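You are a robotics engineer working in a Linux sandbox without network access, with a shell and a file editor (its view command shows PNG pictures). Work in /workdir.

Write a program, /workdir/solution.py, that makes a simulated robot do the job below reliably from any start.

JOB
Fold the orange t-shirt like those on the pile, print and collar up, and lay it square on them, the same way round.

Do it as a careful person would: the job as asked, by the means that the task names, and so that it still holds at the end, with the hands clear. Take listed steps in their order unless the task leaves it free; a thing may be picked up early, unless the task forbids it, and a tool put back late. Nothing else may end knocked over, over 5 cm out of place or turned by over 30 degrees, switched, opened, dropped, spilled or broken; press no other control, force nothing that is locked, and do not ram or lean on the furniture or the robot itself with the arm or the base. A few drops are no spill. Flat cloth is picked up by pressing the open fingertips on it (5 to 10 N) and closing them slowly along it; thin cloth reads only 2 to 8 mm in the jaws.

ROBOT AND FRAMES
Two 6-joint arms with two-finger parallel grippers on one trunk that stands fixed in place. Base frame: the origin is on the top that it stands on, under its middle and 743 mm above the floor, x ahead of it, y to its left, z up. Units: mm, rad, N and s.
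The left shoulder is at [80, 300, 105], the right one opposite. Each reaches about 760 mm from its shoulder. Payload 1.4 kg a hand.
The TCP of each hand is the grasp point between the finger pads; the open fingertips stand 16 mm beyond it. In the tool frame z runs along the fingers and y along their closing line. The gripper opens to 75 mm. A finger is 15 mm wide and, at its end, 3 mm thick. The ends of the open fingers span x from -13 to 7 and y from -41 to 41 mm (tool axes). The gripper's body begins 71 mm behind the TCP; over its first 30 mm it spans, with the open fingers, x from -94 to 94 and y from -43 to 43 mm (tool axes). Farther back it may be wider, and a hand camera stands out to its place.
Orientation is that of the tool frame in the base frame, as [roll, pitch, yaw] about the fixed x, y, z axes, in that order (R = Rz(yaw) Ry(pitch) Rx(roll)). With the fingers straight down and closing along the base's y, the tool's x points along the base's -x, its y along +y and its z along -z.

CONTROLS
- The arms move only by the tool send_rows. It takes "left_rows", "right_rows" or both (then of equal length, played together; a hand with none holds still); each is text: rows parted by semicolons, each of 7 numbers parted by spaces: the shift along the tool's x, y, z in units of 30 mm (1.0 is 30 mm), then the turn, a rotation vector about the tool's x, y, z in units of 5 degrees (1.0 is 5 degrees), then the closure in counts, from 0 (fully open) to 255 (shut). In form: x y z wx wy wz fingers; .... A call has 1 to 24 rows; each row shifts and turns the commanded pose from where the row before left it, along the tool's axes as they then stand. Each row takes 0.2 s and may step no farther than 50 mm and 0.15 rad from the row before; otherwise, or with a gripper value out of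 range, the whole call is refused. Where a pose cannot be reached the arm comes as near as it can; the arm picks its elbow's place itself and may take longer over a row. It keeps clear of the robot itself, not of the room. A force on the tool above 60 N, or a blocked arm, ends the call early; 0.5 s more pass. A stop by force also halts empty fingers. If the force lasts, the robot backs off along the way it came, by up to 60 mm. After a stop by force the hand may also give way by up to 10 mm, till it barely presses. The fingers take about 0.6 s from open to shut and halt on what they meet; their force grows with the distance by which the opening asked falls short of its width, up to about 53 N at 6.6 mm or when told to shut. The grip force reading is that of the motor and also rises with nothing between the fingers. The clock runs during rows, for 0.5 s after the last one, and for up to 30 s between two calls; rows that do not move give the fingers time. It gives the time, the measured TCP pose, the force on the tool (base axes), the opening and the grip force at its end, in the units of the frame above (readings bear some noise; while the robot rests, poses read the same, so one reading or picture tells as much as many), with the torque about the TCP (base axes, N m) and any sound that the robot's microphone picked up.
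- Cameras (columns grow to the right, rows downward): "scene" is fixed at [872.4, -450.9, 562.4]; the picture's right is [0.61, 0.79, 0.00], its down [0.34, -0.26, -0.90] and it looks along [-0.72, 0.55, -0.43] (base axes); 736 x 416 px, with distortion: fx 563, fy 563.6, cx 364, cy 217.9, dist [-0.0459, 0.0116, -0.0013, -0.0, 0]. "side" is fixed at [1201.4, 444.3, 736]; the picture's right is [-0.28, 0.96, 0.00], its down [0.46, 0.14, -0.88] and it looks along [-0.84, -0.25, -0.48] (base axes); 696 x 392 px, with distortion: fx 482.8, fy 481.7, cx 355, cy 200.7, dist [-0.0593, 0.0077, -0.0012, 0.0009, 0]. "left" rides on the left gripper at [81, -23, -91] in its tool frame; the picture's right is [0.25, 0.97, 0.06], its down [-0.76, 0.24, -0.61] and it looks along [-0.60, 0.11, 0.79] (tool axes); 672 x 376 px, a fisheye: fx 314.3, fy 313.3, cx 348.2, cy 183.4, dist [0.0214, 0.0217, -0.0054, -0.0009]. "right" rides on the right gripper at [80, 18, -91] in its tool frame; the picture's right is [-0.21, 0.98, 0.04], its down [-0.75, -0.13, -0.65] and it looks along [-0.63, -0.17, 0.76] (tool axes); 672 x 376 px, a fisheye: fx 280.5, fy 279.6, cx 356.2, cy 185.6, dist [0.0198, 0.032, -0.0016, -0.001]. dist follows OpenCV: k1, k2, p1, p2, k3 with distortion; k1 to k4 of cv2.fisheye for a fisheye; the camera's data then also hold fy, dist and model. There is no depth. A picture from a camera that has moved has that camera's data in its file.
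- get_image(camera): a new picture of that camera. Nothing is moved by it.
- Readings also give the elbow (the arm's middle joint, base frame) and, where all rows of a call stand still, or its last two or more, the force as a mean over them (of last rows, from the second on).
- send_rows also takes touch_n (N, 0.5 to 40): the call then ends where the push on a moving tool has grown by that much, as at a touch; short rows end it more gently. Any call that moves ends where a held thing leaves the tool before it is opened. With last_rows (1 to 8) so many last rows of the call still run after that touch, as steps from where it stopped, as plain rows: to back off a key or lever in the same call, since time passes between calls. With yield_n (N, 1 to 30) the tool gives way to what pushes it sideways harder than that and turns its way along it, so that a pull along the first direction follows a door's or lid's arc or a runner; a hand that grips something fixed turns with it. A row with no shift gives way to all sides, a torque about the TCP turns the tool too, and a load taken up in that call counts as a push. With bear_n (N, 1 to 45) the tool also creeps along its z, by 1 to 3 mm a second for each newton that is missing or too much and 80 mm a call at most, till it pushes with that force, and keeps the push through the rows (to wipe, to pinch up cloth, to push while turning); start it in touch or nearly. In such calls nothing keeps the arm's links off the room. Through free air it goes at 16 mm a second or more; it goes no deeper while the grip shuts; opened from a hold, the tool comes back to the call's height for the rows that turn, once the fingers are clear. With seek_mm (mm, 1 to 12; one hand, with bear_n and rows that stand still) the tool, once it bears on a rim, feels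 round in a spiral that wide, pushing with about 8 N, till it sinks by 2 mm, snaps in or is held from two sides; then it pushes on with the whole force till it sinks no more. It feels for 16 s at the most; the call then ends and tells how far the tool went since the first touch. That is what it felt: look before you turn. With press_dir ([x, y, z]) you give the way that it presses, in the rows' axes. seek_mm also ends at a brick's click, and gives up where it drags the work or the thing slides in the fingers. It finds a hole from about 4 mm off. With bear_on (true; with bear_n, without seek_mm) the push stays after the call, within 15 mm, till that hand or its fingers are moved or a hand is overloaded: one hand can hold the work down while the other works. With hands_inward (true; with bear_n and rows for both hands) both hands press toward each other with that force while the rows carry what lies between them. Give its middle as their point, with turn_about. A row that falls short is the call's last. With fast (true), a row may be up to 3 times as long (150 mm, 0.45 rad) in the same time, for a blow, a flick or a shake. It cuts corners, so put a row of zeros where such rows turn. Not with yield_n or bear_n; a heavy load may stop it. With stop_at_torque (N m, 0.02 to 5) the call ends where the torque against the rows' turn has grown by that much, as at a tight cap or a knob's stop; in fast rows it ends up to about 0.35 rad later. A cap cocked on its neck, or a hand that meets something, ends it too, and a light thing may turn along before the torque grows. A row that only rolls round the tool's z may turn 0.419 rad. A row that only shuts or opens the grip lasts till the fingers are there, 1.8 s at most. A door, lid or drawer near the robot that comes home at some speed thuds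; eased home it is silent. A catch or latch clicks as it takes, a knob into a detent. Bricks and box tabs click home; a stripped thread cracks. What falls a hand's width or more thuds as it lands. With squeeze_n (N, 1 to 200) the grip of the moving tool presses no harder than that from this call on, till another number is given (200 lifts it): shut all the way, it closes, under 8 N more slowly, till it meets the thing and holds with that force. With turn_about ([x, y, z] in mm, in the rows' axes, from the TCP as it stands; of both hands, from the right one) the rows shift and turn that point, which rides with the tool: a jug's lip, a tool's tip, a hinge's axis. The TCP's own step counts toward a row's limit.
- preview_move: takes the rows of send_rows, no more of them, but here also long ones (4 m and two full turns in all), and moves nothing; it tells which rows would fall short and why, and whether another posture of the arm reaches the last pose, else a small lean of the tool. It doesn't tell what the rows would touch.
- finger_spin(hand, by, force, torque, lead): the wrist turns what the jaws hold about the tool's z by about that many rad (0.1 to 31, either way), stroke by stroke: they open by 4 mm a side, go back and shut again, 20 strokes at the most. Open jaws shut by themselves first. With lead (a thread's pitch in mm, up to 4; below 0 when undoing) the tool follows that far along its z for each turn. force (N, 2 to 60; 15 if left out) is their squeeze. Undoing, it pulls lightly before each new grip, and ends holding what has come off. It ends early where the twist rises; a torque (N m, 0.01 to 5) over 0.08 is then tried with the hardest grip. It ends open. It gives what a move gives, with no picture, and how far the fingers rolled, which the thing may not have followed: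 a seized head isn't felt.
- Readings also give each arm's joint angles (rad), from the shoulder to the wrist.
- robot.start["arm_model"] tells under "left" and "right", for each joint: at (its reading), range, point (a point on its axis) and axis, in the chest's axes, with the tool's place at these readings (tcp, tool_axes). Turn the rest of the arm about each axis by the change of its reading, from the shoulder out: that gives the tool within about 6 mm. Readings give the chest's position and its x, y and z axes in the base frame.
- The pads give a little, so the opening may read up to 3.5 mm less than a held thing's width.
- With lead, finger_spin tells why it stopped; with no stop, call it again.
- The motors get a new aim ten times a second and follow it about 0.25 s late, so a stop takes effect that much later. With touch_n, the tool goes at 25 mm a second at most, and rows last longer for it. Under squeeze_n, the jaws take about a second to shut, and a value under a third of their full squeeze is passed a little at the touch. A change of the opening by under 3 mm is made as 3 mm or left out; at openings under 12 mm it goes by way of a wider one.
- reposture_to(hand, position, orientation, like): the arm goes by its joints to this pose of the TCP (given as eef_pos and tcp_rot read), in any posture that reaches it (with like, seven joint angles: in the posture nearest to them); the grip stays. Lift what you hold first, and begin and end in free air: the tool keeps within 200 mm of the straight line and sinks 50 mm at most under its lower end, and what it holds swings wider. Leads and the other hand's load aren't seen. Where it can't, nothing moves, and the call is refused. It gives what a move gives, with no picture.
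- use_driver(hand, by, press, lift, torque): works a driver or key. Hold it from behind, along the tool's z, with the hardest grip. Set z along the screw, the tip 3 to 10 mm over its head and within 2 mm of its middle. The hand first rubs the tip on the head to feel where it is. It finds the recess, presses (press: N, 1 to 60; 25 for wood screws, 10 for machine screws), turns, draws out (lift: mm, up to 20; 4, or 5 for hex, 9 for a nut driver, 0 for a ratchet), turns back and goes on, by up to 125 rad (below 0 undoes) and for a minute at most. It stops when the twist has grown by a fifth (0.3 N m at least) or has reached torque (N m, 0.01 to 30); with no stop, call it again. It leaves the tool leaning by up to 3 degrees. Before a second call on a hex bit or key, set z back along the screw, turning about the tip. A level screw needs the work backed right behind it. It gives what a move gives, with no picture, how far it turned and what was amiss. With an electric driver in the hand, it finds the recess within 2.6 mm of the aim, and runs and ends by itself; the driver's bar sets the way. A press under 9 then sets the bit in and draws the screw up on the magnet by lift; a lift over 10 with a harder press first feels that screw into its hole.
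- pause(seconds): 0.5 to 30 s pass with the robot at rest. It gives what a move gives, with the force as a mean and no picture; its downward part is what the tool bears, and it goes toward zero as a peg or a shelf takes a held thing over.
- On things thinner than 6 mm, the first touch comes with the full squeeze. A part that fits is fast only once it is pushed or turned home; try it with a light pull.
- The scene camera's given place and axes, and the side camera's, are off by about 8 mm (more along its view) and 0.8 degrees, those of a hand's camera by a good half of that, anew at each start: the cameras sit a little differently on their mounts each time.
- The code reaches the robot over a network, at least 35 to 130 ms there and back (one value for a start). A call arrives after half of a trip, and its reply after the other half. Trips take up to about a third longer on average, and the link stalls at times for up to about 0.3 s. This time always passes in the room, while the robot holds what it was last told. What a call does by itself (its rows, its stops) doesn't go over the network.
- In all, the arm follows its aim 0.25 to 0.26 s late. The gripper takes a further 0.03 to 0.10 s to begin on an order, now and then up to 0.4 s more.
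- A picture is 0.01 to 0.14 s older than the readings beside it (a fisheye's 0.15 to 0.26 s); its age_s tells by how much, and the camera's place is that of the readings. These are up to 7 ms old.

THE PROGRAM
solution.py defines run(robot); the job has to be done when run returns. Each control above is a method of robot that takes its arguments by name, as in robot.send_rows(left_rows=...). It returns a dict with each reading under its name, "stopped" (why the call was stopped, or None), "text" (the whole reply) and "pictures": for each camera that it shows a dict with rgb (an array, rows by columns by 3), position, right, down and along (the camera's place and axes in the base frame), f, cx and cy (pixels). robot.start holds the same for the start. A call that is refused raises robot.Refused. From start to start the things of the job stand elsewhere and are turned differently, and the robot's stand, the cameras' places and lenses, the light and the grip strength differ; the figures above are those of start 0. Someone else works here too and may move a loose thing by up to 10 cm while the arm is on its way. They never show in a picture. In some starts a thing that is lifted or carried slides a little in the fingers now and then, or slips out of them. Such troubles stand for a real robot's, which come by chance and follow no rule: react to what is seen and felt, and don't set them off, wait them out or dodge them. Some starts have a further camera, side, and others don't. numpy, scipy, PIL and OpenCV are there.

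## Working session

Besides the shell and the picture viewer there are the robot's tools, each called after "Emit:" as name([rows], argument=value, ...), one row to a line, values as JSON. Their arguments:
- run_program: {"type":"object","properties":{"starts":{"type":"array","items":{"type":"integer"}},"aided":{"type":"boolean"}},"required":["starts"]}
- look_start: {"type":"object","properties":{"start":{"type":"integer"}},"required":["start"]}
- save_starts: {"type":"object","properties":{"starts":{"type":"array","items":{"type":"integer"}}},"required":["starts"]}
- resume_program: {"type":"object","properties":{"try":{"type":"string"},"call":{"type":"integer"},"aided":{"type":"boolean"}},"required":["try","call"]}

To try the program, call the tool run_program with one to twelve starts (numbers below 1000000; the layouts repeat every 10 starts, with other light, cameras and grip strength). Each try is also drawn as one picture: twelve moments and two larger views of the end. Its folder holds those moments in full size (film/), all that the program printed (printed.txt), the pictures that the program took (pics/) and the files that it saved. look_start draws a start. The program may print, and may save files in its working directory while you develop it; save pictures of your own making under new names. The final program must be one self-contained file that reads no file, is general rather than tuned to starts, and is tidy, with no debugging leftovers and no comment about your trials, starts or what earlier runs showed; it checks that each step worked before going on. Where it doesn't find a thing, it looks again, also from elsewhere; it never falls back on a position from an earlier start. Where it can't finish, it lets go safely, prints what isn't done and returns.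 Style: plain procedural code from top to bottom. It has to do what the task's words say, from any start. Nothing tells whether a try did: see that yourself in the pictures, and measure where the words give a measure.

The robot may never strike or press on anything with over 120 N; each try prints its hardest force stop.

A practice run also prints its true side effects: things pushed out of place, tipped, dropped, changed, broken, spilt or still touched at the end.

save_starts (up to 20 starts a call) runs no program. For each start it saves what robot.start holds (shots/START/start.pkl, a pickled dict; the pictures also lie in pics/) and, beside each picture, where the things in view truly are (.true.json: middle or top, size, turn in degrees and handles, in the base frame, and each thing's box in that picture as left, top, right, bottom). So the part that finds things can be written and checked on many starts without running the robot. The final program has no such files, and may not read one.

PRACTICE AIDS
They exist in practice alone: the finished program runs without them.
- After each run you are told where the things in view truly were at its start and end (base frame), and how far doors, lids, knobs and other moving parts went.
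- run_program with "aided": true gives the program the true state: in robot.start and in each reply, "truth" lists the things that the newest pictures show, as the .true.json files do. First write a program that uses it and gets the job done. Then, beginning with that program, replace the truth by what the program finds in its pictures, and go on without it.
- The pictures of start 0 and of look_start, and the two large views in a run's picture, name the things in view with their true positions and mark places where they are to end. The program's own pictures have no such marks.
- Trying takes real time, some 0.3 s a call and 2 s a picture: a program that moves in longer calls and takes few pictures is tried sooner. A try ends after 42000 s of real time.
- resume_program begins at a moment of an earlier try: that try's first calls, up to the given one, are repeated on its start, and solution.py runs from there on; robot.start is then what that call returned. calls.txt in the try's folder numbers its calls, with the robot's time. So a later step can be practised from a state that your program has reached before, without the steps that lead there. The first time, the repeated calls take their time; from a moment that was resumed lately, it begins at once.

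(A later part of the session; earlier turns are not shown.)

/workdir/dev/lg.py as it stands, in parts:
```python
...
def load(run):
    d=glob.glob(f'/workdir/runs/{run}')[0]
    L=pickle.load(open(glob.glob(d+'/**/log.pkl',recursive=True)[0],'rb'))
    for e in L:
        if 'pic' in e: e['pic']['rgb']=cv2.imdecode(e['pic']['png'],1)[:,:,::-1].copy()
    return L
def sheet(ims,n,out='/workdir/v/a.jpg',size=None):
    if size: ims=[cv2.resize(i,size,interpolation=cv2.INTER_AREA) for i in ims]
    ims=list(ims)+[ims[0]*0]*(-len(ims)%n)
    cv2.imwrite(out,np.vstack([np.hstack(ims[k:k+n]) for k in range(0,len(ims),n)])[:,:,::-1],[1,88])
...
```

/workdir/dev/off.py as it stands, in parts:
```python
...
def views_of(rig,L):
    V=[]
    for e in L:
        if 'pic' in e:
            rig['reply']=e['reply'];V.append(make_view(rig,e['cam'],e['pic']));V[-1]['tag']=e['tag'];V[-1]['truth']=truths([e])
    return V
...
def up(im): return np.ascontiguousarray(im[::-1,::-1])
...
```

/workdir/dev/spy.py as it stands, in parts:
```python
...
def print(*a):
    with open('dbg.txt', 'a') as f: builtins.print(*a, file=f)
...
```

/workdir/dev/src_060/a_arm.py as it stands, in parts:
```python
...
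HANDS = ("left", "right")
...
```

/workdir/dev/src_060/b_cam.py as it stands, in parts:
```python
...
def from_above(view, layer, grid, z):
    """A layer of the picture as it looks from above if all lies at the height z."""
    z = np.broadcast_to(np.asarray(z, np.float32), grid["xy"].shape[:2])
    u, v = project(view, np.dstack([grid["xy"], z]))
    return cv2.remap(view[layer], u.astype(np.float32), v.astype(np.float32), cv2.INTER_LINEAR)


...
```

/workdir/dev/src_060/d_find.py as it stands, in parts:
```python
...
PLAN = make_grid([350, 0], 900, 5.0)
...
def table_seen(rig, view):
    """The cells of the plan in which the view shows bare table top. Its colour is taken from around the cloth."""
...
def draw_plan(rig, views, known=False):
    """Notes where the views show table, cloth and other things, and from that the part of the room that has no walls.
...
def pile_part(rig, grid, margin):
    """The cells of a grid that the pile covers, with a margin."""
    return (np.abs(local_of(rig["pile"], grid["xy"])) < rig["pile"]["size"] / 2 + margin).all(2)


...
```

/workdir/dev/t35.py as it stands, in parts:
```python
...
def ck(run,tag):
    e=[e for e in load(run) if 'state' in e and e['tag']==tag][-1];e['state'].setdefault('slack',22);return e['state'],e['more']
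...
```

```bash
cd /workdir && cat src/d_find.py; cat dev/mk.py dev/w.py dev/e9.py
```

```text
# ---------------------------------------------------------------- finding the table, the shirt and the pile

PLAN = make_grid([350, 0], 900, 5.0)
OWN = make_grid([0, 0], 290, 2.0)
BOARD_RIM = 18.0
FOOT_PLATE = (42.0, 105.0)

# Half the outline of a shirt, from the hem to the neck: along its length and across it, from the middle of its body.
HALF_SHIRT = np.array([[-200, 151], [30, 152], [17, 187], [102, 240], [149, 160], [190, 62], [201, 51], [191, 28], [188, 1]], float)
SHIRT = np.r_[HALF_SHIRT, HALF_SHIRT[::-1] * [1, -1]]
CORNERS = ((-165, 116), (-20, 116), (82, 182), (145, 70))


def spot(thing, local):
    """Base-frame places of points given along and across a thing."""
    ahead = heading(thing["angle"])
    return thing["centre"] + thing["scale"] * np.asarray(local, float) @ [ahead, left_of(ahead)]


def local_of(thing, xy):
    ahead = heading(thing["angle"])
    return (np.asarray(xy) - thing["centre"]) @ np.column_stack([ahead, left_of(ahead)]) / thing["scale"]


def pose_of(thing):
    return np.r_[thing["centre"], thing["angle"]]


def moved(thing, pose):
    return {**thing, "centre": pose[:2], "angle": pose[2]}


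def with_maps(thing, chart):
    """The thing with maps of its cloth and of its height in its own frame."""
    cloth, height = (sample(chart["grid"], chart[name], spot(thing, OWN["xy"])) for name in ("cloth", "height"))
    return {**thing, "chart": chart, "cloth": cloth > 0.5, "height": height}


def edge_from(thing, local, toward):
    """Where the cloth ends, going from a point of the thing in a direction; all in the thing's own frame."""
    ray = np.asarray(local, float) + np.arange(0, 260.0)[:, None] * unit(toward)
    outside = sample(OWN, thing["cloth"], ray) < 0.5
    return ray[outside.argmax() if outside.any() else -1]


def along_outline(corners, step):
    return np.vstack([np.linspace(a, b, int(np.linalg.norm(b - a) / step) + 1, endpoint=False) for a, b in zip(corners, np.roll(corners, -1, 0))])


def filled(grid, corners):
    cells = ((corners - grid["corner"]) / grid["step"])[:, ::-1]
    return cv2.fillPoly(np.zeros(grid["xy"].shape[:2], np.uint8), [cells.round().astype(np.int32)], 1) > 0


def depth_in(mask, step):
    """How far each cell lies inside the mask; below zero outside it."""
    return step * np.where(mask, ndimage.distance_transform_edt(mask) - 0.5, 0.5 - ndimage.distance_transform_edt(~mask))


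def joined_to(mask, seeds):
    labels = ndimage.label(mask)[0]
    return mask & np.isin(labels, labels[seeds & mask])


def steep_part(rig, view):
    return np.linalg.norm(PLAN["xy"] - view["place"][:2], axis=2) < 2.4 * (view["place"][2] - rig["table"])


def table_seen(rig, view):
    """The cells of the plan in which the view shows bare table top. Its colour is taken from around the cloth."""
    steep = steep_part(rig, view)
    cloth = morph((from_above(view, "cloth", PLAN, rig["table"]) > 0.5) & steep, cv2.MORPH_OPEN, 9)
    bare = (from_above(view, "bare", PLAN, rig["table"]) > 0.99) & steep
    redness, yellowness, brightness = tones(from_above(view, "rgb", PLAN, rig["table"]))
    greenness = yellowness - redness
    ring = morph(cloth, cv2.MORPH_DILATE, 12) & bare & (greenness > 0.12)
    if ring.sum() < 200:
        return np.zeros_like(bare)
    red, yellow, bright, green = (np.median(layer[ring]) for layer in (redness, yellowness, brightness, greenness))
    table = bare & (redness < red + 0.1) & (yellowness > yellow - 0.2) & (greenness > 0.55 * green) & (np.abs(brightness - bright) < 0.5)
    return joined_to(morph(table, cv2.MORPH_OPEN, 1), ring)


def draw_plan(rig, views, known=False):
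    """Notes where the views show table, cloth and other things, and from that the part of the room that has no walls.

    known: the cells that were free table before.
    """
    table = np.any([table_seen(rig, view) for view in views], 0)
    cloth, bare = (sum(from_above(view, layer, PLAN, rig["table"]) * steep_part(rig, view) for view in views) for layer in ("cloth", "bare"))
    rig["top"] = (known | table) & ~morph((bare > 1.9) & (cloth < 0.1) & ~table, cv2.MORPH_OPEN, 3)
    rig["cloth"] = cloth > 0.5 + bare
    balls = np.vstack([arm_balls(hand, q) for hand, q in rig["first"].items()])
    rims = balls[:, None, :2] + (balls[:, None, 3:] + 25) * heading(np.arange(16) * np.pi / 8).T
    inner = morph(morph(rig["top"] | morph(rig["cloth"], cv2.MORPH_OPEN, 12), cv2.MORPH_CLOSE, 8), cv2.MORPH_ERODE, 6)
    cameras = [view["place"][:2] for view in views]
    rig["room"] = ConvexHull(np.vstack([*rims, PLAN["xy"][inner], cameras, *rig["fixed"].values()])).equations


def widest_patch(mask):
    """The middle of the widest patch in a mask of the plan, and half its width."""
    depth = depth_in(mask, PLAN["step"])
    deepest = joined_to(depth > depth.max() - 15, depth == depth.max())
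    return PLAN["xy"][deepest].mean(0).astype(float), depth.max()


def nearer_hand(xy):
    return min(HANDS, key=lambda hand: np.linalg.norm(xy - BASE[hand]))


def look_around(rig, hand, centre, stands, z=0.0):
    """Views of a place. A stand gives the aim's and the camera's offsets (outward, sideways), the camera's height and the roll."""
    sign = 1.0 if rig["joints"][hand][5] + 0.001 * BASE[hand][1] > 0 else -1.0
    out = unit(centre - BASE[hand])
    axes = np.array([out, sign * left_of(out)])
    return [look(rig, hand, [*(centre + np.array(aim) @ axes), z], [*(centre + np.array(eye) @ axes), height], sign * roll)
            for aim, eye, height, roll in stands]


WIDE_STANDS = [((0, 90), (0, 70), 450, 1.9), ((0, -90), (0, -90), 450, 1.9)]
VARIED_STANDS = [((40, 50), (60, 120), 260, 1.2), ((60, 0), (-40, 0), 240, 0.0), ((-60, 0), (-120, 0), 240, -0.3),
                 ((0, -50), (0, -120), 260, -1.2), ((0, -70), (0, -60), 420, -1.9), ((0, 90), (0, 80), 420, -1.9)]
NEAR_STANDS = [((0, 0), (-20, 110), 400, 1.9), ((0, 0), (-190, 0), 390, 1.9), ((0, 0), (-20, -110), 400, 1.9), ((0, 0), (40, 0), 350, 1.9)]


def survey(rig):
    """Finds the cloth, and calibrates both arms on its weave. Returns the views that were taken, and the cloth's middle."""
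    start = rig["robot"].start
    views = [make_view({**rig, "reply": start}, camera, picture) for camera, picture in start["pictures"].items()]
    draw_plan(rig, views)
    searches = [np.array(xy, float) for xy in ((330, 80), (330, -80), (380, 330), (380, -330))]
    for attempt in range(7):
        centre, radius = widest_patch(rig["cloth"])
        if radius < (110 if attempt else 50):
            centre = searches[attempt % len(searches)]
        views += look_around(rig, nearer_hand(centre), centre, WIDE_STANDS)
        draw_plan(rig, views)
        centre, radius = widest_patch(rig["cloth"])
        if radius < 110:
            continue
        near = nearer_hand(centre)
        views = look_around(rig, OTHER[near], centre, WIDE_STANDS + VARIED_STANDS)
        views += look_around(rig, near, centre, WIDE_STANDS + VARIED_STANDS)
        views += [take_view(rig, camera) for camera in rig["fixed"]]
        grid = make_grid(centre, 190, 1.4)
        marks = [weave_marks(rig, view, grid, CLOTH_TOP) for view in views]
        richest = np.argsort([-len(m["xy"]) for m in marks])[:2]
        pairs = {(min(i, j), max(i, j)) for i in range(len(views)) for j in (*richest, 0, 8, max(i - 1, 0)) if i != j}
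        ties = [link for i, j in sorted(pairs) for link in tie(marks[i], marks[j], CLOTH_TOP, 1.5, 110)]
        if len(ties) >= 15:
            calibrate(rig, ties)
            if np.percentile([link["miss"] for link in ties], 90) < 1.3 and max(np.abs(v["play"] / PLAY_SPREAD).max() for v in views) < 4:
                draw_plan(rig, views)
                return views, widest_patch(rig["cloth"])[0]
        for flaws in rig["flaws"].values():
            flaws[:] = 0
        views = views[-4:]
    raise Unfinished("no shirt was found lying open on the table")


def fresh_map(rig, views, centre, half, height):
    """A map of cloth that is about `height` high, with the views first brought into agreement on it."""
    grid = make_grid(centre, min(half, 200), 1.3)
    marks = [weave_marks(rig, view, grid, height) for view in views]
    ties = [link for a, b in itertools.combinations(marks, 2) for link in tie(a, b, height, min(2 * height - 8, 40), 30)]
    if ties:
        calibrate(rig, ties, play_only=True)
    return cloth_map(rig, views, centre, half, height)


def fit_outline(grid, depth, outline_of, x, extra=lambda x: []):
    """The values x, near the given ones, for which the points outline_of(x) lie best on the edge of a mask; and the misfit."""
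    def misses(step):
        return np.r_[sample(grid, depth, outline_of(x + step - 100), -60), extra(x + step - 100)]

    for softness in (25, 4):
        fit = least_squares(misses, np.full(len(x), 100.0), loss="cauchy", f_scale=softness, diff_step=0.005, max_nfev=30)
        x = x + fit.x - 100
    return x, fit.cost


def fit_shirt(chart, sides, near=None):
    """Lays the outline of a shirt, folded in to about `sides` (right, left), on the map. near: the shirt as it was last known."""
    grid = chart["grid"]
    rim = along_outline(SHIRT, 6)
    rim = rim[(rim[:, 1] > sides[0] + 15) & (rim[:, 1] < sides[1] - 15)]
    creases = np.array([[v, side] for side in sides if abs(side) < 150 for v in range(-180, 170, 20)]).reshape(-1, 2)
    depth = depth_in(chart["cloth"], grid["step"])
    middle = grid["xy"][joined_to(depth > 0.6 * depth.max(), depth == depth.max())].mean(0)

    def posed(x):
        return {"centre": x[:2], "angle": x[2] / 200, "scale": near["scale"] if near else np.clip(1 + x[3] / 200, 0.85, 1.2)}

    def points(x):
        wider = np.sign(creases[:, 1]) * (x[3] + x[4] * creases[:, 0] / 200)
        return spot(posed(x), np.r_[rim, creases + np.outer(wider, [0, 1])])

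    angles = near["angle"] + np.array([-0.5, 0, 0.5]) if near else np.arange(12) * np.pi / 6
    fits = [fit_outline(grid, depth, points, np.r_[middle, 200 * a, 0, 0], lambda x: 0.2 * x[3:]) for a in angles]
    shirt = posed(min(fits, key=lambda fit: fit[1])[0])
    outline = np.c_[SHIRT[:, 0], np.clip(SHIRT[:, 1], *sides)]
    inside = filled(grid, spot(shirt, outline))
    cloth = joined_to(ndimage.binary_fill_holes(morph(chart["cloth"], cv2.MORPH_OPEN, 2)), inside)
    return with_maps({**shirt, "sides": list(sides), "outline": outline, "covered": cloth[inside].mean()}, {**chart, "cloth": cloth})


def packet_outline(length, width):
    half = np.array([[-length / 2, width / 2], [length / 2 - 20, width / 2], [length / 2 - 6, 64], [length / 2, 50], [length / 2 - 7, 28], [length / 2 - 8, 1]])
    return np.r_[half, half[::-1] * [1, -1]]


def fit_packet(chart, lowest, angle=None):
    """The folded shirt in the map that rises over `lowest`, or None. angle: about where its collar points, if that is known.

    The collar lies at the end that the print leaves free.
    """
    grid, warmth = chart["grid"], sum(tones(chart["rgb"])[:2])
    cloth = ndimage.binary_fill_holes(morph(chart["cloth"], cv2.MORPH_CLOSE, 4))
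    depth = depth_in(ndimage.binary_fill_holes(morph(cloth & (chart["height"] > lowest), cv2.MORPH_CLOSE, 12)), grid["step"])
    if depth.max() < 45:
        return None
    core = joined_to(depth > 30, depth == depth.max())
    body = cloth & (depth_in(core, grid["step"]) > -75) & ~morph(cloth & (chart["height"] < lowest), cv2.MORPH_OPEN, 6)
    body = joined_to(morph(body, cv2.MORPH_OPEN, 3), core)
    depth = depth_in(body, grid["step"])
    ink = grid["xy"][(warmth < 0.82 * np.median(warmth[core])) & (depth > 20)]
    corners = len(packet_outline(1, 1))
    blend = np.array([np.eye(corners)[k] * t + np.eye(corners)[k - 1] * (1 - t) for k in range(corners)
                      for t in (np.linspace(0.15, 0.85, 16) if k in (0, 1, corners - 1) else [0.5])])

    def posed(x):
        size = np.clip(x[3:], 115, 280)
        return {"centre": x[:2], "angle": x[2] / 100, "scale": 1.0, "size": size, "outline": packet_outline(*size)}

    def print_area(x):
        along, across = local_of(posed(x), ink).T
        return np.where((along < posed(x)["size"][0] / 2 - 78) & (np.abs(across) < 62), 1, -2).sum() * grid["step"] ** 2

    fits = [fit_outline(grid, depth, lambda x: spot(posed(x), blend @ posed(x)["outline"]), np.r_[grid["xy"][core].mean(0), 100 * a, 195, 165])
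            for a in (np.arange(8) * np.pi / 4 if angle is None else angle + np.array([-0.4, 0, 0.4]))]
    x = min(fits, key=lambda fit: fit[1] - print_area(fit[0]))[0]
    beyond = (np.abs(local_of(posed(x), grid["xy"][body])) - posed(x)["size"] / 2).max()
    top, peak = np.percentile(chart["height"][core], [50, 95])
    return with_maps({**posed(x), "top": top, "peak": peak, "beyond": beyond, "print": print_area(x)}, {**chart, "cloth": body})


def pile_part(rig, grid, margin):
    """The cells of a grid that the pile covers, with a margin."""
    return (np.abs(local_of(rig["pile"], grid["xy"])) < rig["pile"]["size"] / 2 + margin).all(2)


def note_free(rig, thing):
    """Notes how far each place lies inside the part of the table that holds nothing but this thing, and how far from robot and pile."""
    under = sample(OWN, thing["cloth"], local_of(thing, PLAN["xy"])) > 0.5
    rig["top"] = rig["top"] | morph(under, cv2.MORPH_ERODE, 4)
    standing = pile_part(rig, PLAN, BOARD_RIM) | (np.linalg.norm(PLAN["xy"], axis=2) < MAST_BALLS[0, 3])
    for base in BASE.values():
        standing |= (np.abs(PLAN["xy"] - base) < FOOT_PLATE).all(2)
    rig["free"] = depth_in(morph(rig["top"] | under, cv2.MORPH_CLOSE, 4) & ~standing, PLAN["step"])
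    rig["clear"] = depth_in(~standing, PLAN["step"])


def watch(rig):
    """Keeps the fixed cameras' views of the table as it has just been mapped."""
    rig["watched"] = [take_view(rig, camera) for camera in rig["fixed"]]


def disturbed(rig, part, height):
    """Whether the fixed cameras show that cloth of about this height has been moved since, in a part of the plan."""
    changes = []
    for before in rig["watched"]:
        views = before, take_view(rig, before["camera"])
        cloth, bare = ([from_above(view, layer, PLAN, rig["table"] + height) > 0.9 for view in views] for layer in ("cloth", "bare"))
        changes.append(morph((cloth[0] & bare[1] | bare[0] & cloth[1]) & part, cv2.MORPH_OPEN, 1).sum() * PLAN["step"] ** 2)
    if max(changes) > 500: print("changes", changes)
    return max(changes, default=0) > 3000


def see_folded(rig, centre, height, lowest, angle=None):
    """The folded shirt that lies about there and about so high, or None. The camera follows it if it lies aside."""
    for _ in range(3):
        views = look_around(rig, nearer_hand(centre), centre, NEAR_STANDS, height)
        chart = fresh_map(rig, views, centre, 190, height)
        if lowest < 10:
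            chart["cloth"] &= ~pile_part(rig, chart["grid"], 8)
            draw_plan(rig, views, rig["top"])
        packet = fit_packet(chart, lowest, angle)
        if packet is None or np.linalg.norm(packet["centre"] - centre) < 45:
            break
        centre = packet["centre"]
    return packet


def find_pile(rig, views, shirt):
    """Notes the pile of folded shirts, which is looked for in these views first, and then all round the shirt."""
    aside = np.abs(local_of(shirt, PLAN["xy"]) / (np.abs(shirt["outline"]).max(0) - [0, 60])).max(2) > 1
    aside &= ~morph(filled(PLAN, spot(shirt, shirt["outline"])), cv2.MORPH_DILATE, 4)
    for search in (None, (600, 300), (600, -300), (480, 560), (480, -560), (650, 0)):
        if search:
            views = look_around(rig, nearer_hand(search), np.array(search, float), WIDE_STANDS)
        cloth, bare = (sum(from_above(view, layer, PLAN, rig["table"] + 45) for view in views) for layer in ("cloth", "bare"))
        centre, radius = widest_patch(morph(cloth > 0.5 + bare, cv2.MORPH_CLOSE, 4) & aside & (np.linalg.norm(PLAN["xy"], axis=2) < 950))
        pile = see_folded(rig, centre, 48, 28) if radius > 35 else None
        if pile and pile["print"] > 1500 and 130 < pile["size"][1] < pile["size"][0] < 240:
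            rig["pile"] = pile
            return
    raise Unfinished("the pile of folded shirts was not found")


def see_shirt(rig, shirt):
    """The shirt as it lies now, near where it was thought to be."""
    for _ in range(3):
        views = [view for hand in HANDS for view in look_around(rig, hand, shirt["centre"], WIDE_STANDS)]
        folds = sum(abs(side) < 150 for side in shirt["sides"])
        chart = fresh_map(rig, views, shirt["centre"], 300, 8 + 5 * folds)
        chart["cloth"] &= ~pile_part(rig, chart["grid"], 8)
        before, shirt = shirt["centre"], fit_shirt(chart, shirt["sides"], shirt)
        if np.linalg.norm(shirt["centre"] - before) < 50:
            break
    if shirt["covered"] < 0.65:
        raise Unfinished("the shirt has lost its shape")
    draw_plan(rig, views, rig["top"])
    note_free(rig, shirt)
    watch(rig)
    return shirt


def see_packet(rig, packet):
    """The folded shirt as it lies on the table now, near where it was thought to be."""
    centre, angle = packet["centre"], packet["angle"]
    packet = see_folded(rig, centre, 30, 3, angle) or see_folded(rig, centre + [-40, 0], 30, 3, angle)
    if packet is None:
        raise Unfinished("the folded shirt was lost from sight")
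    note_free(rig, packet)
    watch(rig)
    return packet


def find_things(rig):
    """Finds the table, the pile and the shirt. Returns the shirt."""
    views, centre = survey(rig)
    high = [view for view in views if view["camera"] in HANDS and view["place"][2] > 350]
    shirt = fit_shirt(cloth_map(rig, high[:2] + high[-2:], centre, 300, CLOTH_TOP), (-300, 300))
    find_pile(rig, views, shirt)
    shirt = see_shirt(rig, shirt)
    rig["shape"] = shirt["cloth"]
    return shirt
import sys,glob,json,os,pickle,zlib,base64
keys={tuple(int(round(v)) for v in json.load(open(f))['position']):int(f.split('/')[3]) for f in glob.glob('/workdir/shots/*/pics/000_scene.json')}
text=''.join(open(f).read() for f in sorted(glob.glob('/workdir/src/*.py')))
names=[a for a in sys.argv[1:] if '=' not in a];o=dict(a.split('=',1) for a in sys.argv[1:] if '=' in a)
if names:
    text+=''.join(open(f'/workdir/dev/{n}.py').read() for n in ['spy']+names)+f'\nKEYS={keys}\n'
    cks=[]
    for c in filter(None,o.pop('ck','').split(',')):
        run,tag=c.split(':');L=pickle.load(open(f'/workdir/runs/{run}/log.pkl','rb'))
        i=[k for k,e in enumerate(L) if 'state' in e and tag in (e['tag'],str(e['call']))][-1]
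        th={t['name']:t for e in L[:i] for t in sorted(e.get('truth') or [],key=lambda t:t['centre'][2])}
        cks.append({'clock':[e['reply']['clock'] for e in L[:i] if 'reply' in e][-1],**L[i],'truth':th})
    text+='CKS=%r\nP=%r\n'%(base64.b85encode(zlib.compress(pickle.dumps(cks))),{k:eval(v) for k,v in o.items()})
open('/workdir/solution.py','w').write(text)

def bare(t): return {k: v for k, v in t.items() if k != 'chart'}
def brief(t): return t and '(%d,%d) %d' % (*t['centre'], np.degrees(wrap(t['angle']))) + ''.join(' %s %s' % (k, np.round(t[k], 2)) for k in ('scale', 'covered', 'size', 'top', 'peak', 'beyond', 'print') if k in t)
def mark(rig, tag, **more):
    rig['reply'] = rig['robot'].pause(seconds=0.5)
    if 'pile' in rig: rig['pile'] = bare(rig['pile'])
    checkpoint(rig, tag, **{k: bare(v) for k, v in more.items()}); LOG[-1]['clock'] = rig['reply']['clock']
def hook(name, before=None, after=None):
    f = globals()[name]
    def g(*a, **k):
        if before: before(*a, **k)
        r = f(*a, **k)
        if after: after(r, *a, **k)
        return r
    globals()[name] = g
STAGE = ['flat']
def facts(tag):
    print('   ', tag, [(t['centre'], t.get('top_z')) for t in (LOG[-1].get('truth') or []) if 't-shirt' in t['name']])
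def stage(n): STAGE[0] = TAG[0] = n
def saw(s, rig, *a):
    if not s: return print('saw nothing')
    keep_map(s['chart'], STAGE[0], [spot(s, s['outline'])] + ([spot(rig['pile'], rig['pile']['outline'])[[0, 1, -2, -1]]] if STAGE[0] == 'laid' else [])); say(rig, STAGE[0] + ' seen', []); print('   ', brief(s))
    if 'sides' in s: print('    edges', [[int(edge_from(s, (v, 0), (0, d))[1]) for v in (-180, -100, 0, 80, 150)] for d in (-1, 1)])
def chosen(p, rig, plans, limit):
    print('choose %.1f limit %.1f' % (plans[0][0], limit), p and ([round(c, 1) for c, x in plans if x is p], {h: (g['tips'][0][:2].round(), g['R'][:, 1], g['R'][:, 2]) for h, g in p.items()}))
hook('see_shirt', after=saw); hook('see_folded', after=saw); hook('choose', after=chosen)
hook('find_pile', lambda *a: stage('pile'), lambda *a: stage('flat'))
hook('check_pile', lambda *a: stage('laid'))
hook('best_place', after=lambda r, *a: print('best place %.1f' % r[0], brief(r[1])[:16]))
hook('slide', lambda *a: stage('slid'), lambda r, rig, *a: print('slide', r))
hook('pinch', after=lambda r, rig, plan: say(rig, 'pinch %s' % r, plan))
hook('lead', after=lambda r, rig, plan, *a: (say(rig, 'lead %s' % r, plan), snap(rig, 'lead', ['scene', 'side']) if P.get('pics') else 0))
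hook('fold', lambda *a: stage('fold'))
hook('choose_hold', after=lambda r, *a: print('hold', r))
hook('scoop', lambda rig, h, p, *a: mark(rig, 'scoop', packet=p), lambda r, rig, h, *a: (say(rig, 'scooped', [h['hand']]), snap(rig, 'scooped', ['scene', 'side', h['hand']]), facts('scooped')))
hook('lay', lambda rig, h, *a: say(rig, 'above', [h['hand']]), after=lambda r, rig, h, *a: (say(rig, 'laid', [h['hand']]), stage('laid')))
hook('fold_sides', lambda rig, s: mark(rig, 'flat', shirt=s))
hook('fold_half', lambda rig, s: mark(rig, 'strip', shirt=s))
hook('stack', lambda rig, p: mark(rig, 'packet', packet=p))
hook('stretch_grips', after=lambda r, rig, s: print('short %.0f slack %.0f area %d' % (r[0], rig['slack'], s['cloth'].sum())))
def lay_watch(rig, hold, place, top):
    if not P.get('steps'): return
    stops = laying_stops(hold, top)
    snap(rig, 'above', [hold['hand'], 'scene', 'side'])
hook('lay', lay_watch)

def main(rig):
    pop_variant(); K.update(P)
    job(rig['robot'])
```

```bash
cd /workdir/dev && cat L.sh && cat spy.py | head -120 && W=230 bash L.sh 060 42 'CHECKPOINT packet' 80
```

```text
# L.sh RUN START [from-pattern] [lines]
sed -n "/${3:-variant}/,\$p" /workdir/runs/$1_start$2/dbg.txt | grep -v "None \['stops so far" | sed 's/array//g;s/np.float64//g;s/out of reach, approached as far as the arm can//g;s/  */ /g;s/\. / /g;s/(\[/[/g;s/\])/]/g' | cut -c1-${W:-220} | head -${4:-40}


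import time, pickle, builtins
T0 = time.time()
LOG = []
TAG = ['']
TRUTH = {}
def print(*a):
    with open('dbg.txt', 'a') as f: builtins.print(*a, file=f)
np.set_printoptions(precision=2, suppress=True, linewidth=200)
class Spy:
    def __init__(s, robot):
        s.r = robot; s.start = robot.start; s.Refused = robot.Refused; s.last = robot.start; s.n = 0
        s.note(s.start)
        for c, p in s.start.get('pictures', {}).items(): s.keep(c, p, s.start)
    def note(s, r):
        for t in sorted(r.get('truth') or [], key=lambda t: t['centre'][2]): TRUTH[t['name']] = t
    def keep(s, c, p, r):
        p = dict(p); p['png'] = cv2.imencode('.jpg', np.asarray(p.pop('rgb'))[:, :, ::-1], [1, 97, cv2.IMWRITE_JPEG_SAMPLING_FACTOR, cv2.IMWRITE_JPEG_SAMPLING_FACTOR_444])[1]
        e = dict(tag=TAG[0], cam=c, pic=p, truth=r.get('truth'), call=s.n, reply={k: v for k, v in s.last.items() if k not in ('pictures', 'text', 'truth')})
        LOG.append(e)
    def __getattr__(s, name):
        def call(**k):
            r = getattr(s.r, name)(**k); s.n += 1; s.note(r)
            if name == 'get_image': s.keep(k['camera'], r['pictures'][k['camera']], r)
            elif name != 'preview_move':
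                s.last = r
                notes = [l for l in r['text'].split('\n') if not l.startswith(('left_', 'right_', 'chest', 'clock')) and 'allow a turn' not in l and 'stops so far' not in l]
                if (notes and name == 'send_rows') or r['stopped']: print('NOTE', s.n, name, r['stopped'], notes)
            return r
        return call
def dump(rig=None):
    if rig: LOG.append(dict(tag='rig', rig={k: v for k, v in rig.items() if k in ('flaws', 'mount', 'orange', 'table', 'fixed')}))
    pickle.dump(LOG, open('log.pkl', 'wb'))
def snap(rig, tag, cams=('scene', 'side')):
    old = TAG[0]; TAG[0] = tag
    for c in cams:
        try: rig['robot'].get_image(camera=c)
        except Exception as e: print('no pic', c)
    TAG[0] = old
def say(rig, tag, hands=HANDS):
    r = rig['reply']; TAG[0] = tag
    print('== %s call %d clock %.1f real %.0f' % (tag, rig['robot'].n, r['clock'], time.time() - T0))
    for h in hands:
        q = read_joints(r, h); tip = tip_pose(rig, h, q)[0]
        print('   ', h, tip.round(1), 'off', (tip - tip_pose(rig, h, rig['joints'][h])[0]).round(1), 'q', q, 'F', r[h + '_ft_force'], 'w', r[h + '_gripper_width'])
def variant(robot):
    return KEYS.get(tuple(np.round(robot.start['pictures']['scene']['position']).astype(int).tolist()), -1)
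job, new_rig = run, make_rig
def run(robot):
    global make_rig
    rig = new_rig(Spy(robot)); make_rig = lambda r: rig
    try: main(rig)
    except Exception:
        import traceback; print(traceback.format_exc()); builtins.print(traceback.format_exc()[-150:])
    dump(rig)
def keep_map(chart, tag, lines=()):
    LOG.append(dict(tag=tag, map=dict(corner=chart['grid']['corner'], step=chart['grid']['step'], cloth=np.packbits(chart['cloth']), height=chart['height'].astype('u1'),
        rgb=cv2.imencode('.jpg', chart['rgb'].astype('u1'), [1, 92])[1]), lines=[np.array(l) for l in lines], things=dict(TRUTH)))
def checkpoint(rig, tag, **more):
    import copy
    st = {k: copy.deepcopy(v) for k, v in rig.items() if k not in ('robot', 'reply')}
    LOG.append(dict(tag=tag, call=rig['robot'].n, state=st, more=more)); print('CHECKPOINT', tag, rig['robot'].n)
def restore(rig):
    import zlib, base64
    cks = pickle.loads(zlib.decompress(base64.b85decode(CKS)))
    ck = min(cks, key=lambda c: abs(c['clock'] - rig['reply']['clock']))
    rig.update(ck['state']); rig.setdefault('failed', []); TRUTH.update(ck['truth']); print('restored', ck['tag'], ck['call'], P)
    return ck['more']
def pop_variant():
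    import fcntl
    with open('/workdir/dev/queue.txt', 'r+') as f:
        fcntl.flock(f, fcntl.LOCK_EX); lines = f.read().split('\n'); f.seek(0); f.truncate(); f.write('\n'.join(lines[1:]))
    P.update(eval('dict(%s)' % lines[0])); print('variant', P)
CHECKPOINT packet 347
== pile seen call 365 clock 505.9 real 2700
 (613,240) 148 scale 1.0 size [197.29 176.8 ] top 47.82 peak 52.29 beyond 4.02 print 4450.5
== flat seen call 377 clock 519.1 real 2715
 (170,-5) -153 scale 1.0 size [198.42 158.07] top 29.65 peak 37.33 beyond 1.62 print 5010.75
best place 2.9 (390,-5) 106 sca
best place 2.7 (410,34) 176 sca
hold {'hand': 'left', 'flip': 3.141592653589793, 'skew': (0.09999999999999998), 'steep': 0.3, 'hang': (122.7971783659466), 'at': [23.59, -0.4 ]}
best place 2.7 (410,34) 176 sca
choose 478.8 limit 2.6 None
choose 0.0 limit 4.0 [(0.0)], {'right': ([170., -5.], [0., 1., 0.], [ 0., 0., -1.])})
slide 12
== slid seen call 405 clock 553.7 real 2880
 (408,37) 170 scale 1.0 size [196.54 157.56] top 30.25 peak 37.38 beyond 1.65 print 4504.5
best place 121.4 (428,37) 170 sca
choose 128.4 limit 121.9 None
choose 0.3 limit 4.0 [(0.6)], {'left': ([408., 38.], [-0.92, 0.38, 0 ], [ 0.08, 0.18, -0.98])})
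slide 12
== slid seen call 431 clock 578.9 real 2989
 (427,37) 170 scale 1.0 size [198.19 157.69] top 27.05 peak 35.24 beyond 2.5 print 4549.5
best place 139.3 (447,37) 110 sca
choose 134.4 limit 141.8 None
choose 1.7 limit 4.0 [(1.7)], {'left': ([427., 38.], [0.38, 0.92, 0 ], [ 0.18, -0.08, -0.98])})
slide 12
== slid seen call 455 clock 607.7 real 3121
 (446,41) 120 scale 1.0 size [200.09 159.04] top 29.96 peak 37.42 beyond 1.82 print 4486.5
best place 137.5 (466,41) 120 sca
choose 144.4 limit 143.9 None
choose 0.0 limit 4.0 [(0.0)], {'left': ([446., 41.], [ 0.71, -0.71, 0 ], [-0.14, -0.14, -0.98])})
slide 12
== slid seen call 478 clock 632.0 real 3205
 (462,41) 119 scale 1.0 size [199.88 159.75] top 29.68 peak 39.45 beyond 2.13 print 4484.25
best place 146.7 (462,21) 159 sca
choose 141.2 limit 159.7 None
choose 1.7 limit 4.0 [(1.7)], {'left': ([463., 42.], [1., 0., 0.], [ 0 , -0.2 , -0.98])})
slide 12
== slid seen call 501 clock 659.1 real 3312
 (461,22) 161 scale 1.0 size [199.71 160.26] top 28.06 peak 37.43 beyond 6.48 print 4479.75
best place 134.5 (481,22) 161 sca
choose 135.0 limit 157.4 None
choose 1.8 limit 4.0 [(1.8)], {'left': ([462., 22.], [0.38, 0.92, 0 ], [ 0.18, -0.08, -0.98])})
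slide 12
== slid seen call 524 clock 685.5 real 3404
 (477,22) 161 scale 1.0 size [199.9 157.85] top 28.06 peak 37.77 beyond 4.73 print 4495.5
best place 135.1 (497,22) 161 sca
choose 134.7 limit 169.2 None
choose 1.7 limit 4.0 [(1.7)], {'left': ([477., 23.], [0.38, 0.92, 0 ], [ 0.18, -0.08, -0.98])})
slide 12
== slid seen call 547 clock 712.1 real 3503
 (492,20) 162 scale 1.0 size [199.71 159.29] top 28.02 peak 37.87 beyond 2.74 print 4513.5
Not done: the shirt cannot be brought within reach.
```

```bash
cd /workdir/dev && cat t35.py off.py; cat maps.py; sed -n '/^def make_view/,/^def tie_terms/p' ../src/b_cam.py
```

```text
from off import *
def ck(run,tag):
    e=[e for e in load(run) if 'state' in e and e['tag']==tag][-1];e['state'].setdefault('slack',22);return e['state'],e['more']
if __name__=='__main__':
  for s in (20,31,22,23,34,25,26,37,38,29):
    rig,m=ck(f'048_start{s}','strip');sh=m['shirt'];out=[s]
    for K['dip'],b in ((0.15,36),(0.05,42),(0,42),(-0.08,42)):
        t=time.time();c,g=best_place(rig,sh,lambda p:half_grips(rig,p,b,2));out+=['| %.1f'%c,pose_of(g).round(1),'%.0fs'%(time.time()-t)]
    print(*out)
import sys,time,glob
from lg import load,sheet,label
for f in sorted(glob.glob('/workdir/src/*.py')): exec(compile(open(f).read(),f,'exec'))
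np.set_printoptions(precision=2,suppress=True,linewidth=200)
def blank():
    return dict(flaws={'left':np.zeros(45),'right':np.zeros(45),'scene':np.zeros(6),'side':np.zeros(6)},mount={},orange={},ties=[],table=-5.,fixed={},first={h:np.array([0,.45,1.33,1.38,0,0]) for h in HANDS},joints={h:PARKED.copy() for h in HANDS})
def truths(L):
    return {t['name']:t for e in L for t in sorted(e.get('truth') or [],key=lambda t:t['centre'][2])}
def views_of(rig,L):
    V=[]
    for e in L:
        if 'pic' in e:
            rig['reply']=e['reply'];V.append(make_view(rig,e['cam'],e['pic']));V[-1]['tag']=e['tag'];V[-1]['truth']=truths([e])
    return V
def px(grid,p): return tuple(((np.array(p[:2])-grid['corner'])/grid['step']).round().astype(int)[::-1].tolist())
def up(im): return np.ascontiguousarray(im[::-1,::-1])
import pickle
def calibrated(s):
    L=load(f'007_start{s}');rig,plays=pickle.load(open(f'/tmp/cal{s}.pkl','rb'));rig.update({k:blank()[k] for k in ('fixed','first','joints')});V=views_of(rig,L)
    for v,p in zip(V,plays): v['play']=p;place_view(rig,v)
    return rig,V,truths(L)
import sys,cv2,numpy as np
from lg import load,sheet,label
def draw(e,name,w,top=60,half=None):
    m=e['map'];rgb=cv2.imdecode(m['rgb'],1);n=len(rgb);cloth=np.unpackbits(m['cloth'])[:n*n].reshape(n,n)
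    for l in e['lines']:
        p=((l.reshape(-1,2)-m['corner'])/m['step'])[:,::-1].round().astype('i4')
        if len(p)==1: cv2.circle(rgb,tuple(p[0].tolist()),3,(0,255,255),-1)
        else: cv2.polylines(rgb,[p],True,(0,255,255),1)
    hm=(cv2.applyColorMap(np.clip(m['height']*255./top,0,255).astype('u1'),cv2.COLORMAP_TURBO)[:,:,::-1]*cloth[...,None]).astype('u1')
    k=max(0,int(n/2-half/m['step'])) if half else 0
    f=lambda i:cv2.resize(np.ascontiguousarray(i[::-1,::-1][k:n-k,k:n-k]),(w,w),interpolation=cv2.INTER_AREA)
    return label(f(rgb),name+' '+e['tag'],.55),f(hm)
if __name__=='__main__':
    run,starts=sys.argv[1].split(':');n=int(sys.argv[2]);w=int(sys.argv[3]);tags=sys.argv[4].split(',') if len(sys.argv)>4 and sys.argv[4] else None
    o=dict(a.split('=') for a in sys.argv[5:]);ims=[]
    for s in starts.split(','):
        for e in load(f'{run}_start{s}'):
            if 'map' in e and (not tags or any(t in e['tag'] for t in tags)):
                a,b=draw(e,s,w,float(o.get('top',60)),float(o.get('half',0)));ims.append(np.vstack([a,b]) if o.get('h','1')=='1' else a)
    sheet(ims,n,o.get('out','/workdir/v/a.jpg'))
def make_view(rig, camera, picture):
    """A picture with its camera's pose and its layers: orange cloth, what is seen not to be cloth, and the cloth's weave."""
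    rgb = np.asarray(picture["rgb"])
    lens = {"fy": picture["f"], "dist": np.zeros(5), **{k: picture[k] for k in ("f", "fy", "cx", "cy", "dist", "model") if k in picture}}
    place, axes = np.array(picture["position"], float), np.column_stack([picture["right"], picture["down"], picture["along"]])
    view = {"camera": camera, "lens": lens, "rgb": rgb, "given": (place, axes), "play": np.zeros(6)}
    joints = {hand: read_joints(rig["reply"], hand) for hand in HANDS}
    if camera in HANDS:
        p, R = read_pose(rig["reply"], camera)
        rig["mount"].setdefault(camera, (R.T @ (place - p), R.T @ axes))
        view["joints"] = joints[camera]
    place_view(rig, view)
    redness, yellowness, _ = tones(rgb)
    orange = morph((redness > 0.34) & (yellowness > 0.18), cv2.MORPH_ERODE, 3)
    if orange.sum() > rig["orange"].get(camera, (0, 300))[1]:
        rig["orange"][camera] = np.percentile(redness[orange], 60), orange.sum()
    typical = rig["orange"].get(camera, (0.55, 0))[0]
    cloth = morph((redness > typical - 0.15) & (yellowness > 0.1), cv2.MORPH_OPEN, 1)
    cloth |= morph(cloth, cv2.MORPH_DILATE, 1) & (redness > typical - 0.33)
    hidden = hidden_part(view, joints)
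    whole = cloth | ndimage.binary_fill_holes(morph(cloth, cv2.MORPH_CLOSE, 3)) & ~hidden
    inner = morph(whole, cv2.MORPH_ERODE, 1).astype(np.float32)
    shade = np.log(rgb[..., 0] + 20.0 + rgb[..., 1]).astype(np.float32)
    view["weave"] = (shade - blur(shade * inner, 4) / (blur(inner, 4) + 1e-6)) * inner
    view["cloth"], view["bare"] = whole.astype(np.float32), (~whole & ~hidden).astype(np.float32)
    return view


def take_view(rig, camera):
    return make_view(rig, camera, rig["robot"].get_image(camera=camera)["pictures"][camera])


def camera_pose(rig, hand, q):
    flaws = rig["flaws"][hand]
    p, R = forward(hand, q, flaws)
    place, axes = rig["mount"][hand]
    return p + R @ (place + flaws[39:42]), R @ turn(flaws[42:45]) @ axes


def place_view(rig, view):
    """Sets the view's pose from all that is known of the flaws of its arm or mount."""
    if view["camera"] in HANDS:
        view["place"], view["axes"] = camera_pose(rig, view["camera"], view["joints"] + view["play"])
    else:
        flaws = rig["flaws"][view["camera"]]
        view["place"], view["axes"] = view["given"][0] + flaws[:3], turn(flaws[3:]) @ view["given"][1]


# ---------------------------------------------------------------- calibration on the cloth's weave

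ARM_SPREAD = np.r_[np.c_[np.array([3.0, 1, 1, 1, 1, 0.7])[:, None] * np.ones(3),
                         np.radians(0.25 + AXES * np.array([0.6, 0.8, 0.8, 2.2, 2.2, 2.7])[:, None])].ravel(),
                   np.radians([0.15, 0.25, 0.7]), [3.5] * 3, np.radians([0.4] * 3)]
MOUNT_SPREAD = np.r_[[6.0] * 3, np.radians([0.5] * 3)]
PLAY_SPREAD = np.radians([0.25, 0.15, 0.15, 0.25, 0.25, 0.35])
CLOTH_TOP = 7.0


def weave_marks(rig, view, grid, height):
    """Marks in the weave: their places on the grid, descriptors, and rays in the camera's axes."""
    z = rig["table"] + height
    picture = np.clip(128 + 1000 * from_above(view, "weave", grid, z), 0, 255).astype(np.uint8)
    mask = morph(from_above(view, "cloth", grid, z) > 0.5, cv2.MORPH_ERODE, 2).astype(np.uint8)
    keys, descriptors = cv2.SIFT_create(nfeatures=2000, contrastThreshold=0.012).detectAndCompute(picture, mask)
    xy = grid["corner"] + grid["step"] * np.array([k.pt[::-1] for k in keys]).reshape(-1, 2)
    rays = (np.c_[xy, np.full(len(xy), z)] - view["place"]) @ view["axes"]
    return {"view": view, "xy": xy, "descriptors": descriptors, "rays": rays / np.linalg.norm(rays, axis=1, keepdims=True)}


def tie(a, b, height, spread, reach):
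    """The marks that two views share, if any. They lie `height` over the table, give or take `spread`."""
    if min(len(a["xy"]), len(b["xy"])) < 12:
        return []
    pairs = cv2.BFMatcher().knnMatch(a["descriptors"], b["descriptors"], 2)
    pairs = np.array([(m.queryIdx, m.trainIdx) for m, n in pairs if m.distance < 0.78 * n.distance], int).reshape(-1, 2)
    pairs = pairs[np.linalg.norm(a["xy"][pairs[:, 0]] - b["xy"][pairs[:, 1]], axis=1) < reach]
    if len(pairs) < 12:
        return []
    agree = cv2.findHomography(a["xy"][pairs[:, 0]], b["xy"][pairs[:, 1]], cv2.RANSAC, 1.5 + spread / 8)[1]
    pairs = pairs[agree[:, 0] > 0]
    if len(pairs) < 12:
        return []
    pairs = pairs[np.random.default_rng(0).permutation(len(pairs))[:40]]
    return [{"views": (a["view"], b["view"]), "rays": (a["rays"][pairs[:, 0]], b["rays"][pairs[:, 1]]), "height": height, "spread": spread}]


def twists(point, axes):
    """Motions (shift at the origin, turn) for unit shifts along three axes and unit turns about them at a point."""
    return np.r_[np.c_[axes.T, np.zeros((3, 3))], np.c_[np.cross(point, axes.T), axes.T]]


def view_twists(rig, view):
    """How the camera moves with each flaw, and for a hand's camera with the play of each joint."""
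    if view["camera"] not in HANDS:
        return twists(view["place"], np.eye(3))
    places, frames = link_frames(view["camera"], view["joints"], rig["flaws"][view["camera"]])
    axes = np.einsum("jab,jb->ja", frames, AXES)
    joints = np.c_[np.cross(places, axes), axes]
    links = [twists(p, R) for p, R in zip(places, [np.eye(3), *frames[:5]])]
    return np.vstack([*links, joints[1:4] * gravity_load(view["camera"], view["joints"])[:, None], twists(view["place"], frames[5]), joints])


def tie_terms(rig, link):
```

```bash
cd /workdir/dev && cat > t40.py <<'E'
from t35 import *
run='060_start42'
L=load(run); rig,m=ck(run,'packet')
tops=[rig['top'].copy()]
V=views_of(rig,[e for e in L if 'pic' in e and 365<e['call']<=431 and e['cam'] in HANDS])
print([(v['camera'],v['tag']) for v in V])
ims=[]
def show(t): 
    im=np.dstack([t*255,t*255,t*255]).astype('u1'); im[pile_part(rig,PLAN,0)]=(255,120,0)
    return cv2.resize(up(im[90:290,60:300]),None,fx=2,fy=2,interpolation=cv2.INTER_NEAREST)
ims.append(show(rig['top']))
for k in range(0,len(V),4):
    draw_plan(rig,V[k:k+4],rig['top']); ims.append(show(rig['top']))
for v in V[4:8]:
    rgb=from_above(v,'rgb',PLAN,rig['table']);t=table_seen(rig,v);rgb[t]=(rgb[t]*0.6+[0,0,100]).astype('u1')
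    ims.append(cv2.resize(up(rgb[90:290,60:300]),None,fx=2,fy=2))
sheet(ims,4,'/workdir/v/a.jpg')
E
python t40.py
```

```text
[('right', 'flat'), ('right', 'flat'), ('right', 'flat'), ('right', 'flat'), ('left', 'slid'), ('left', 'slid'), ('left', 'slid'), ('left', 'slid'), ('left', 'slid'), ('left', 'slid'), ('left', 'slid'), ('left', 'slid')]
```

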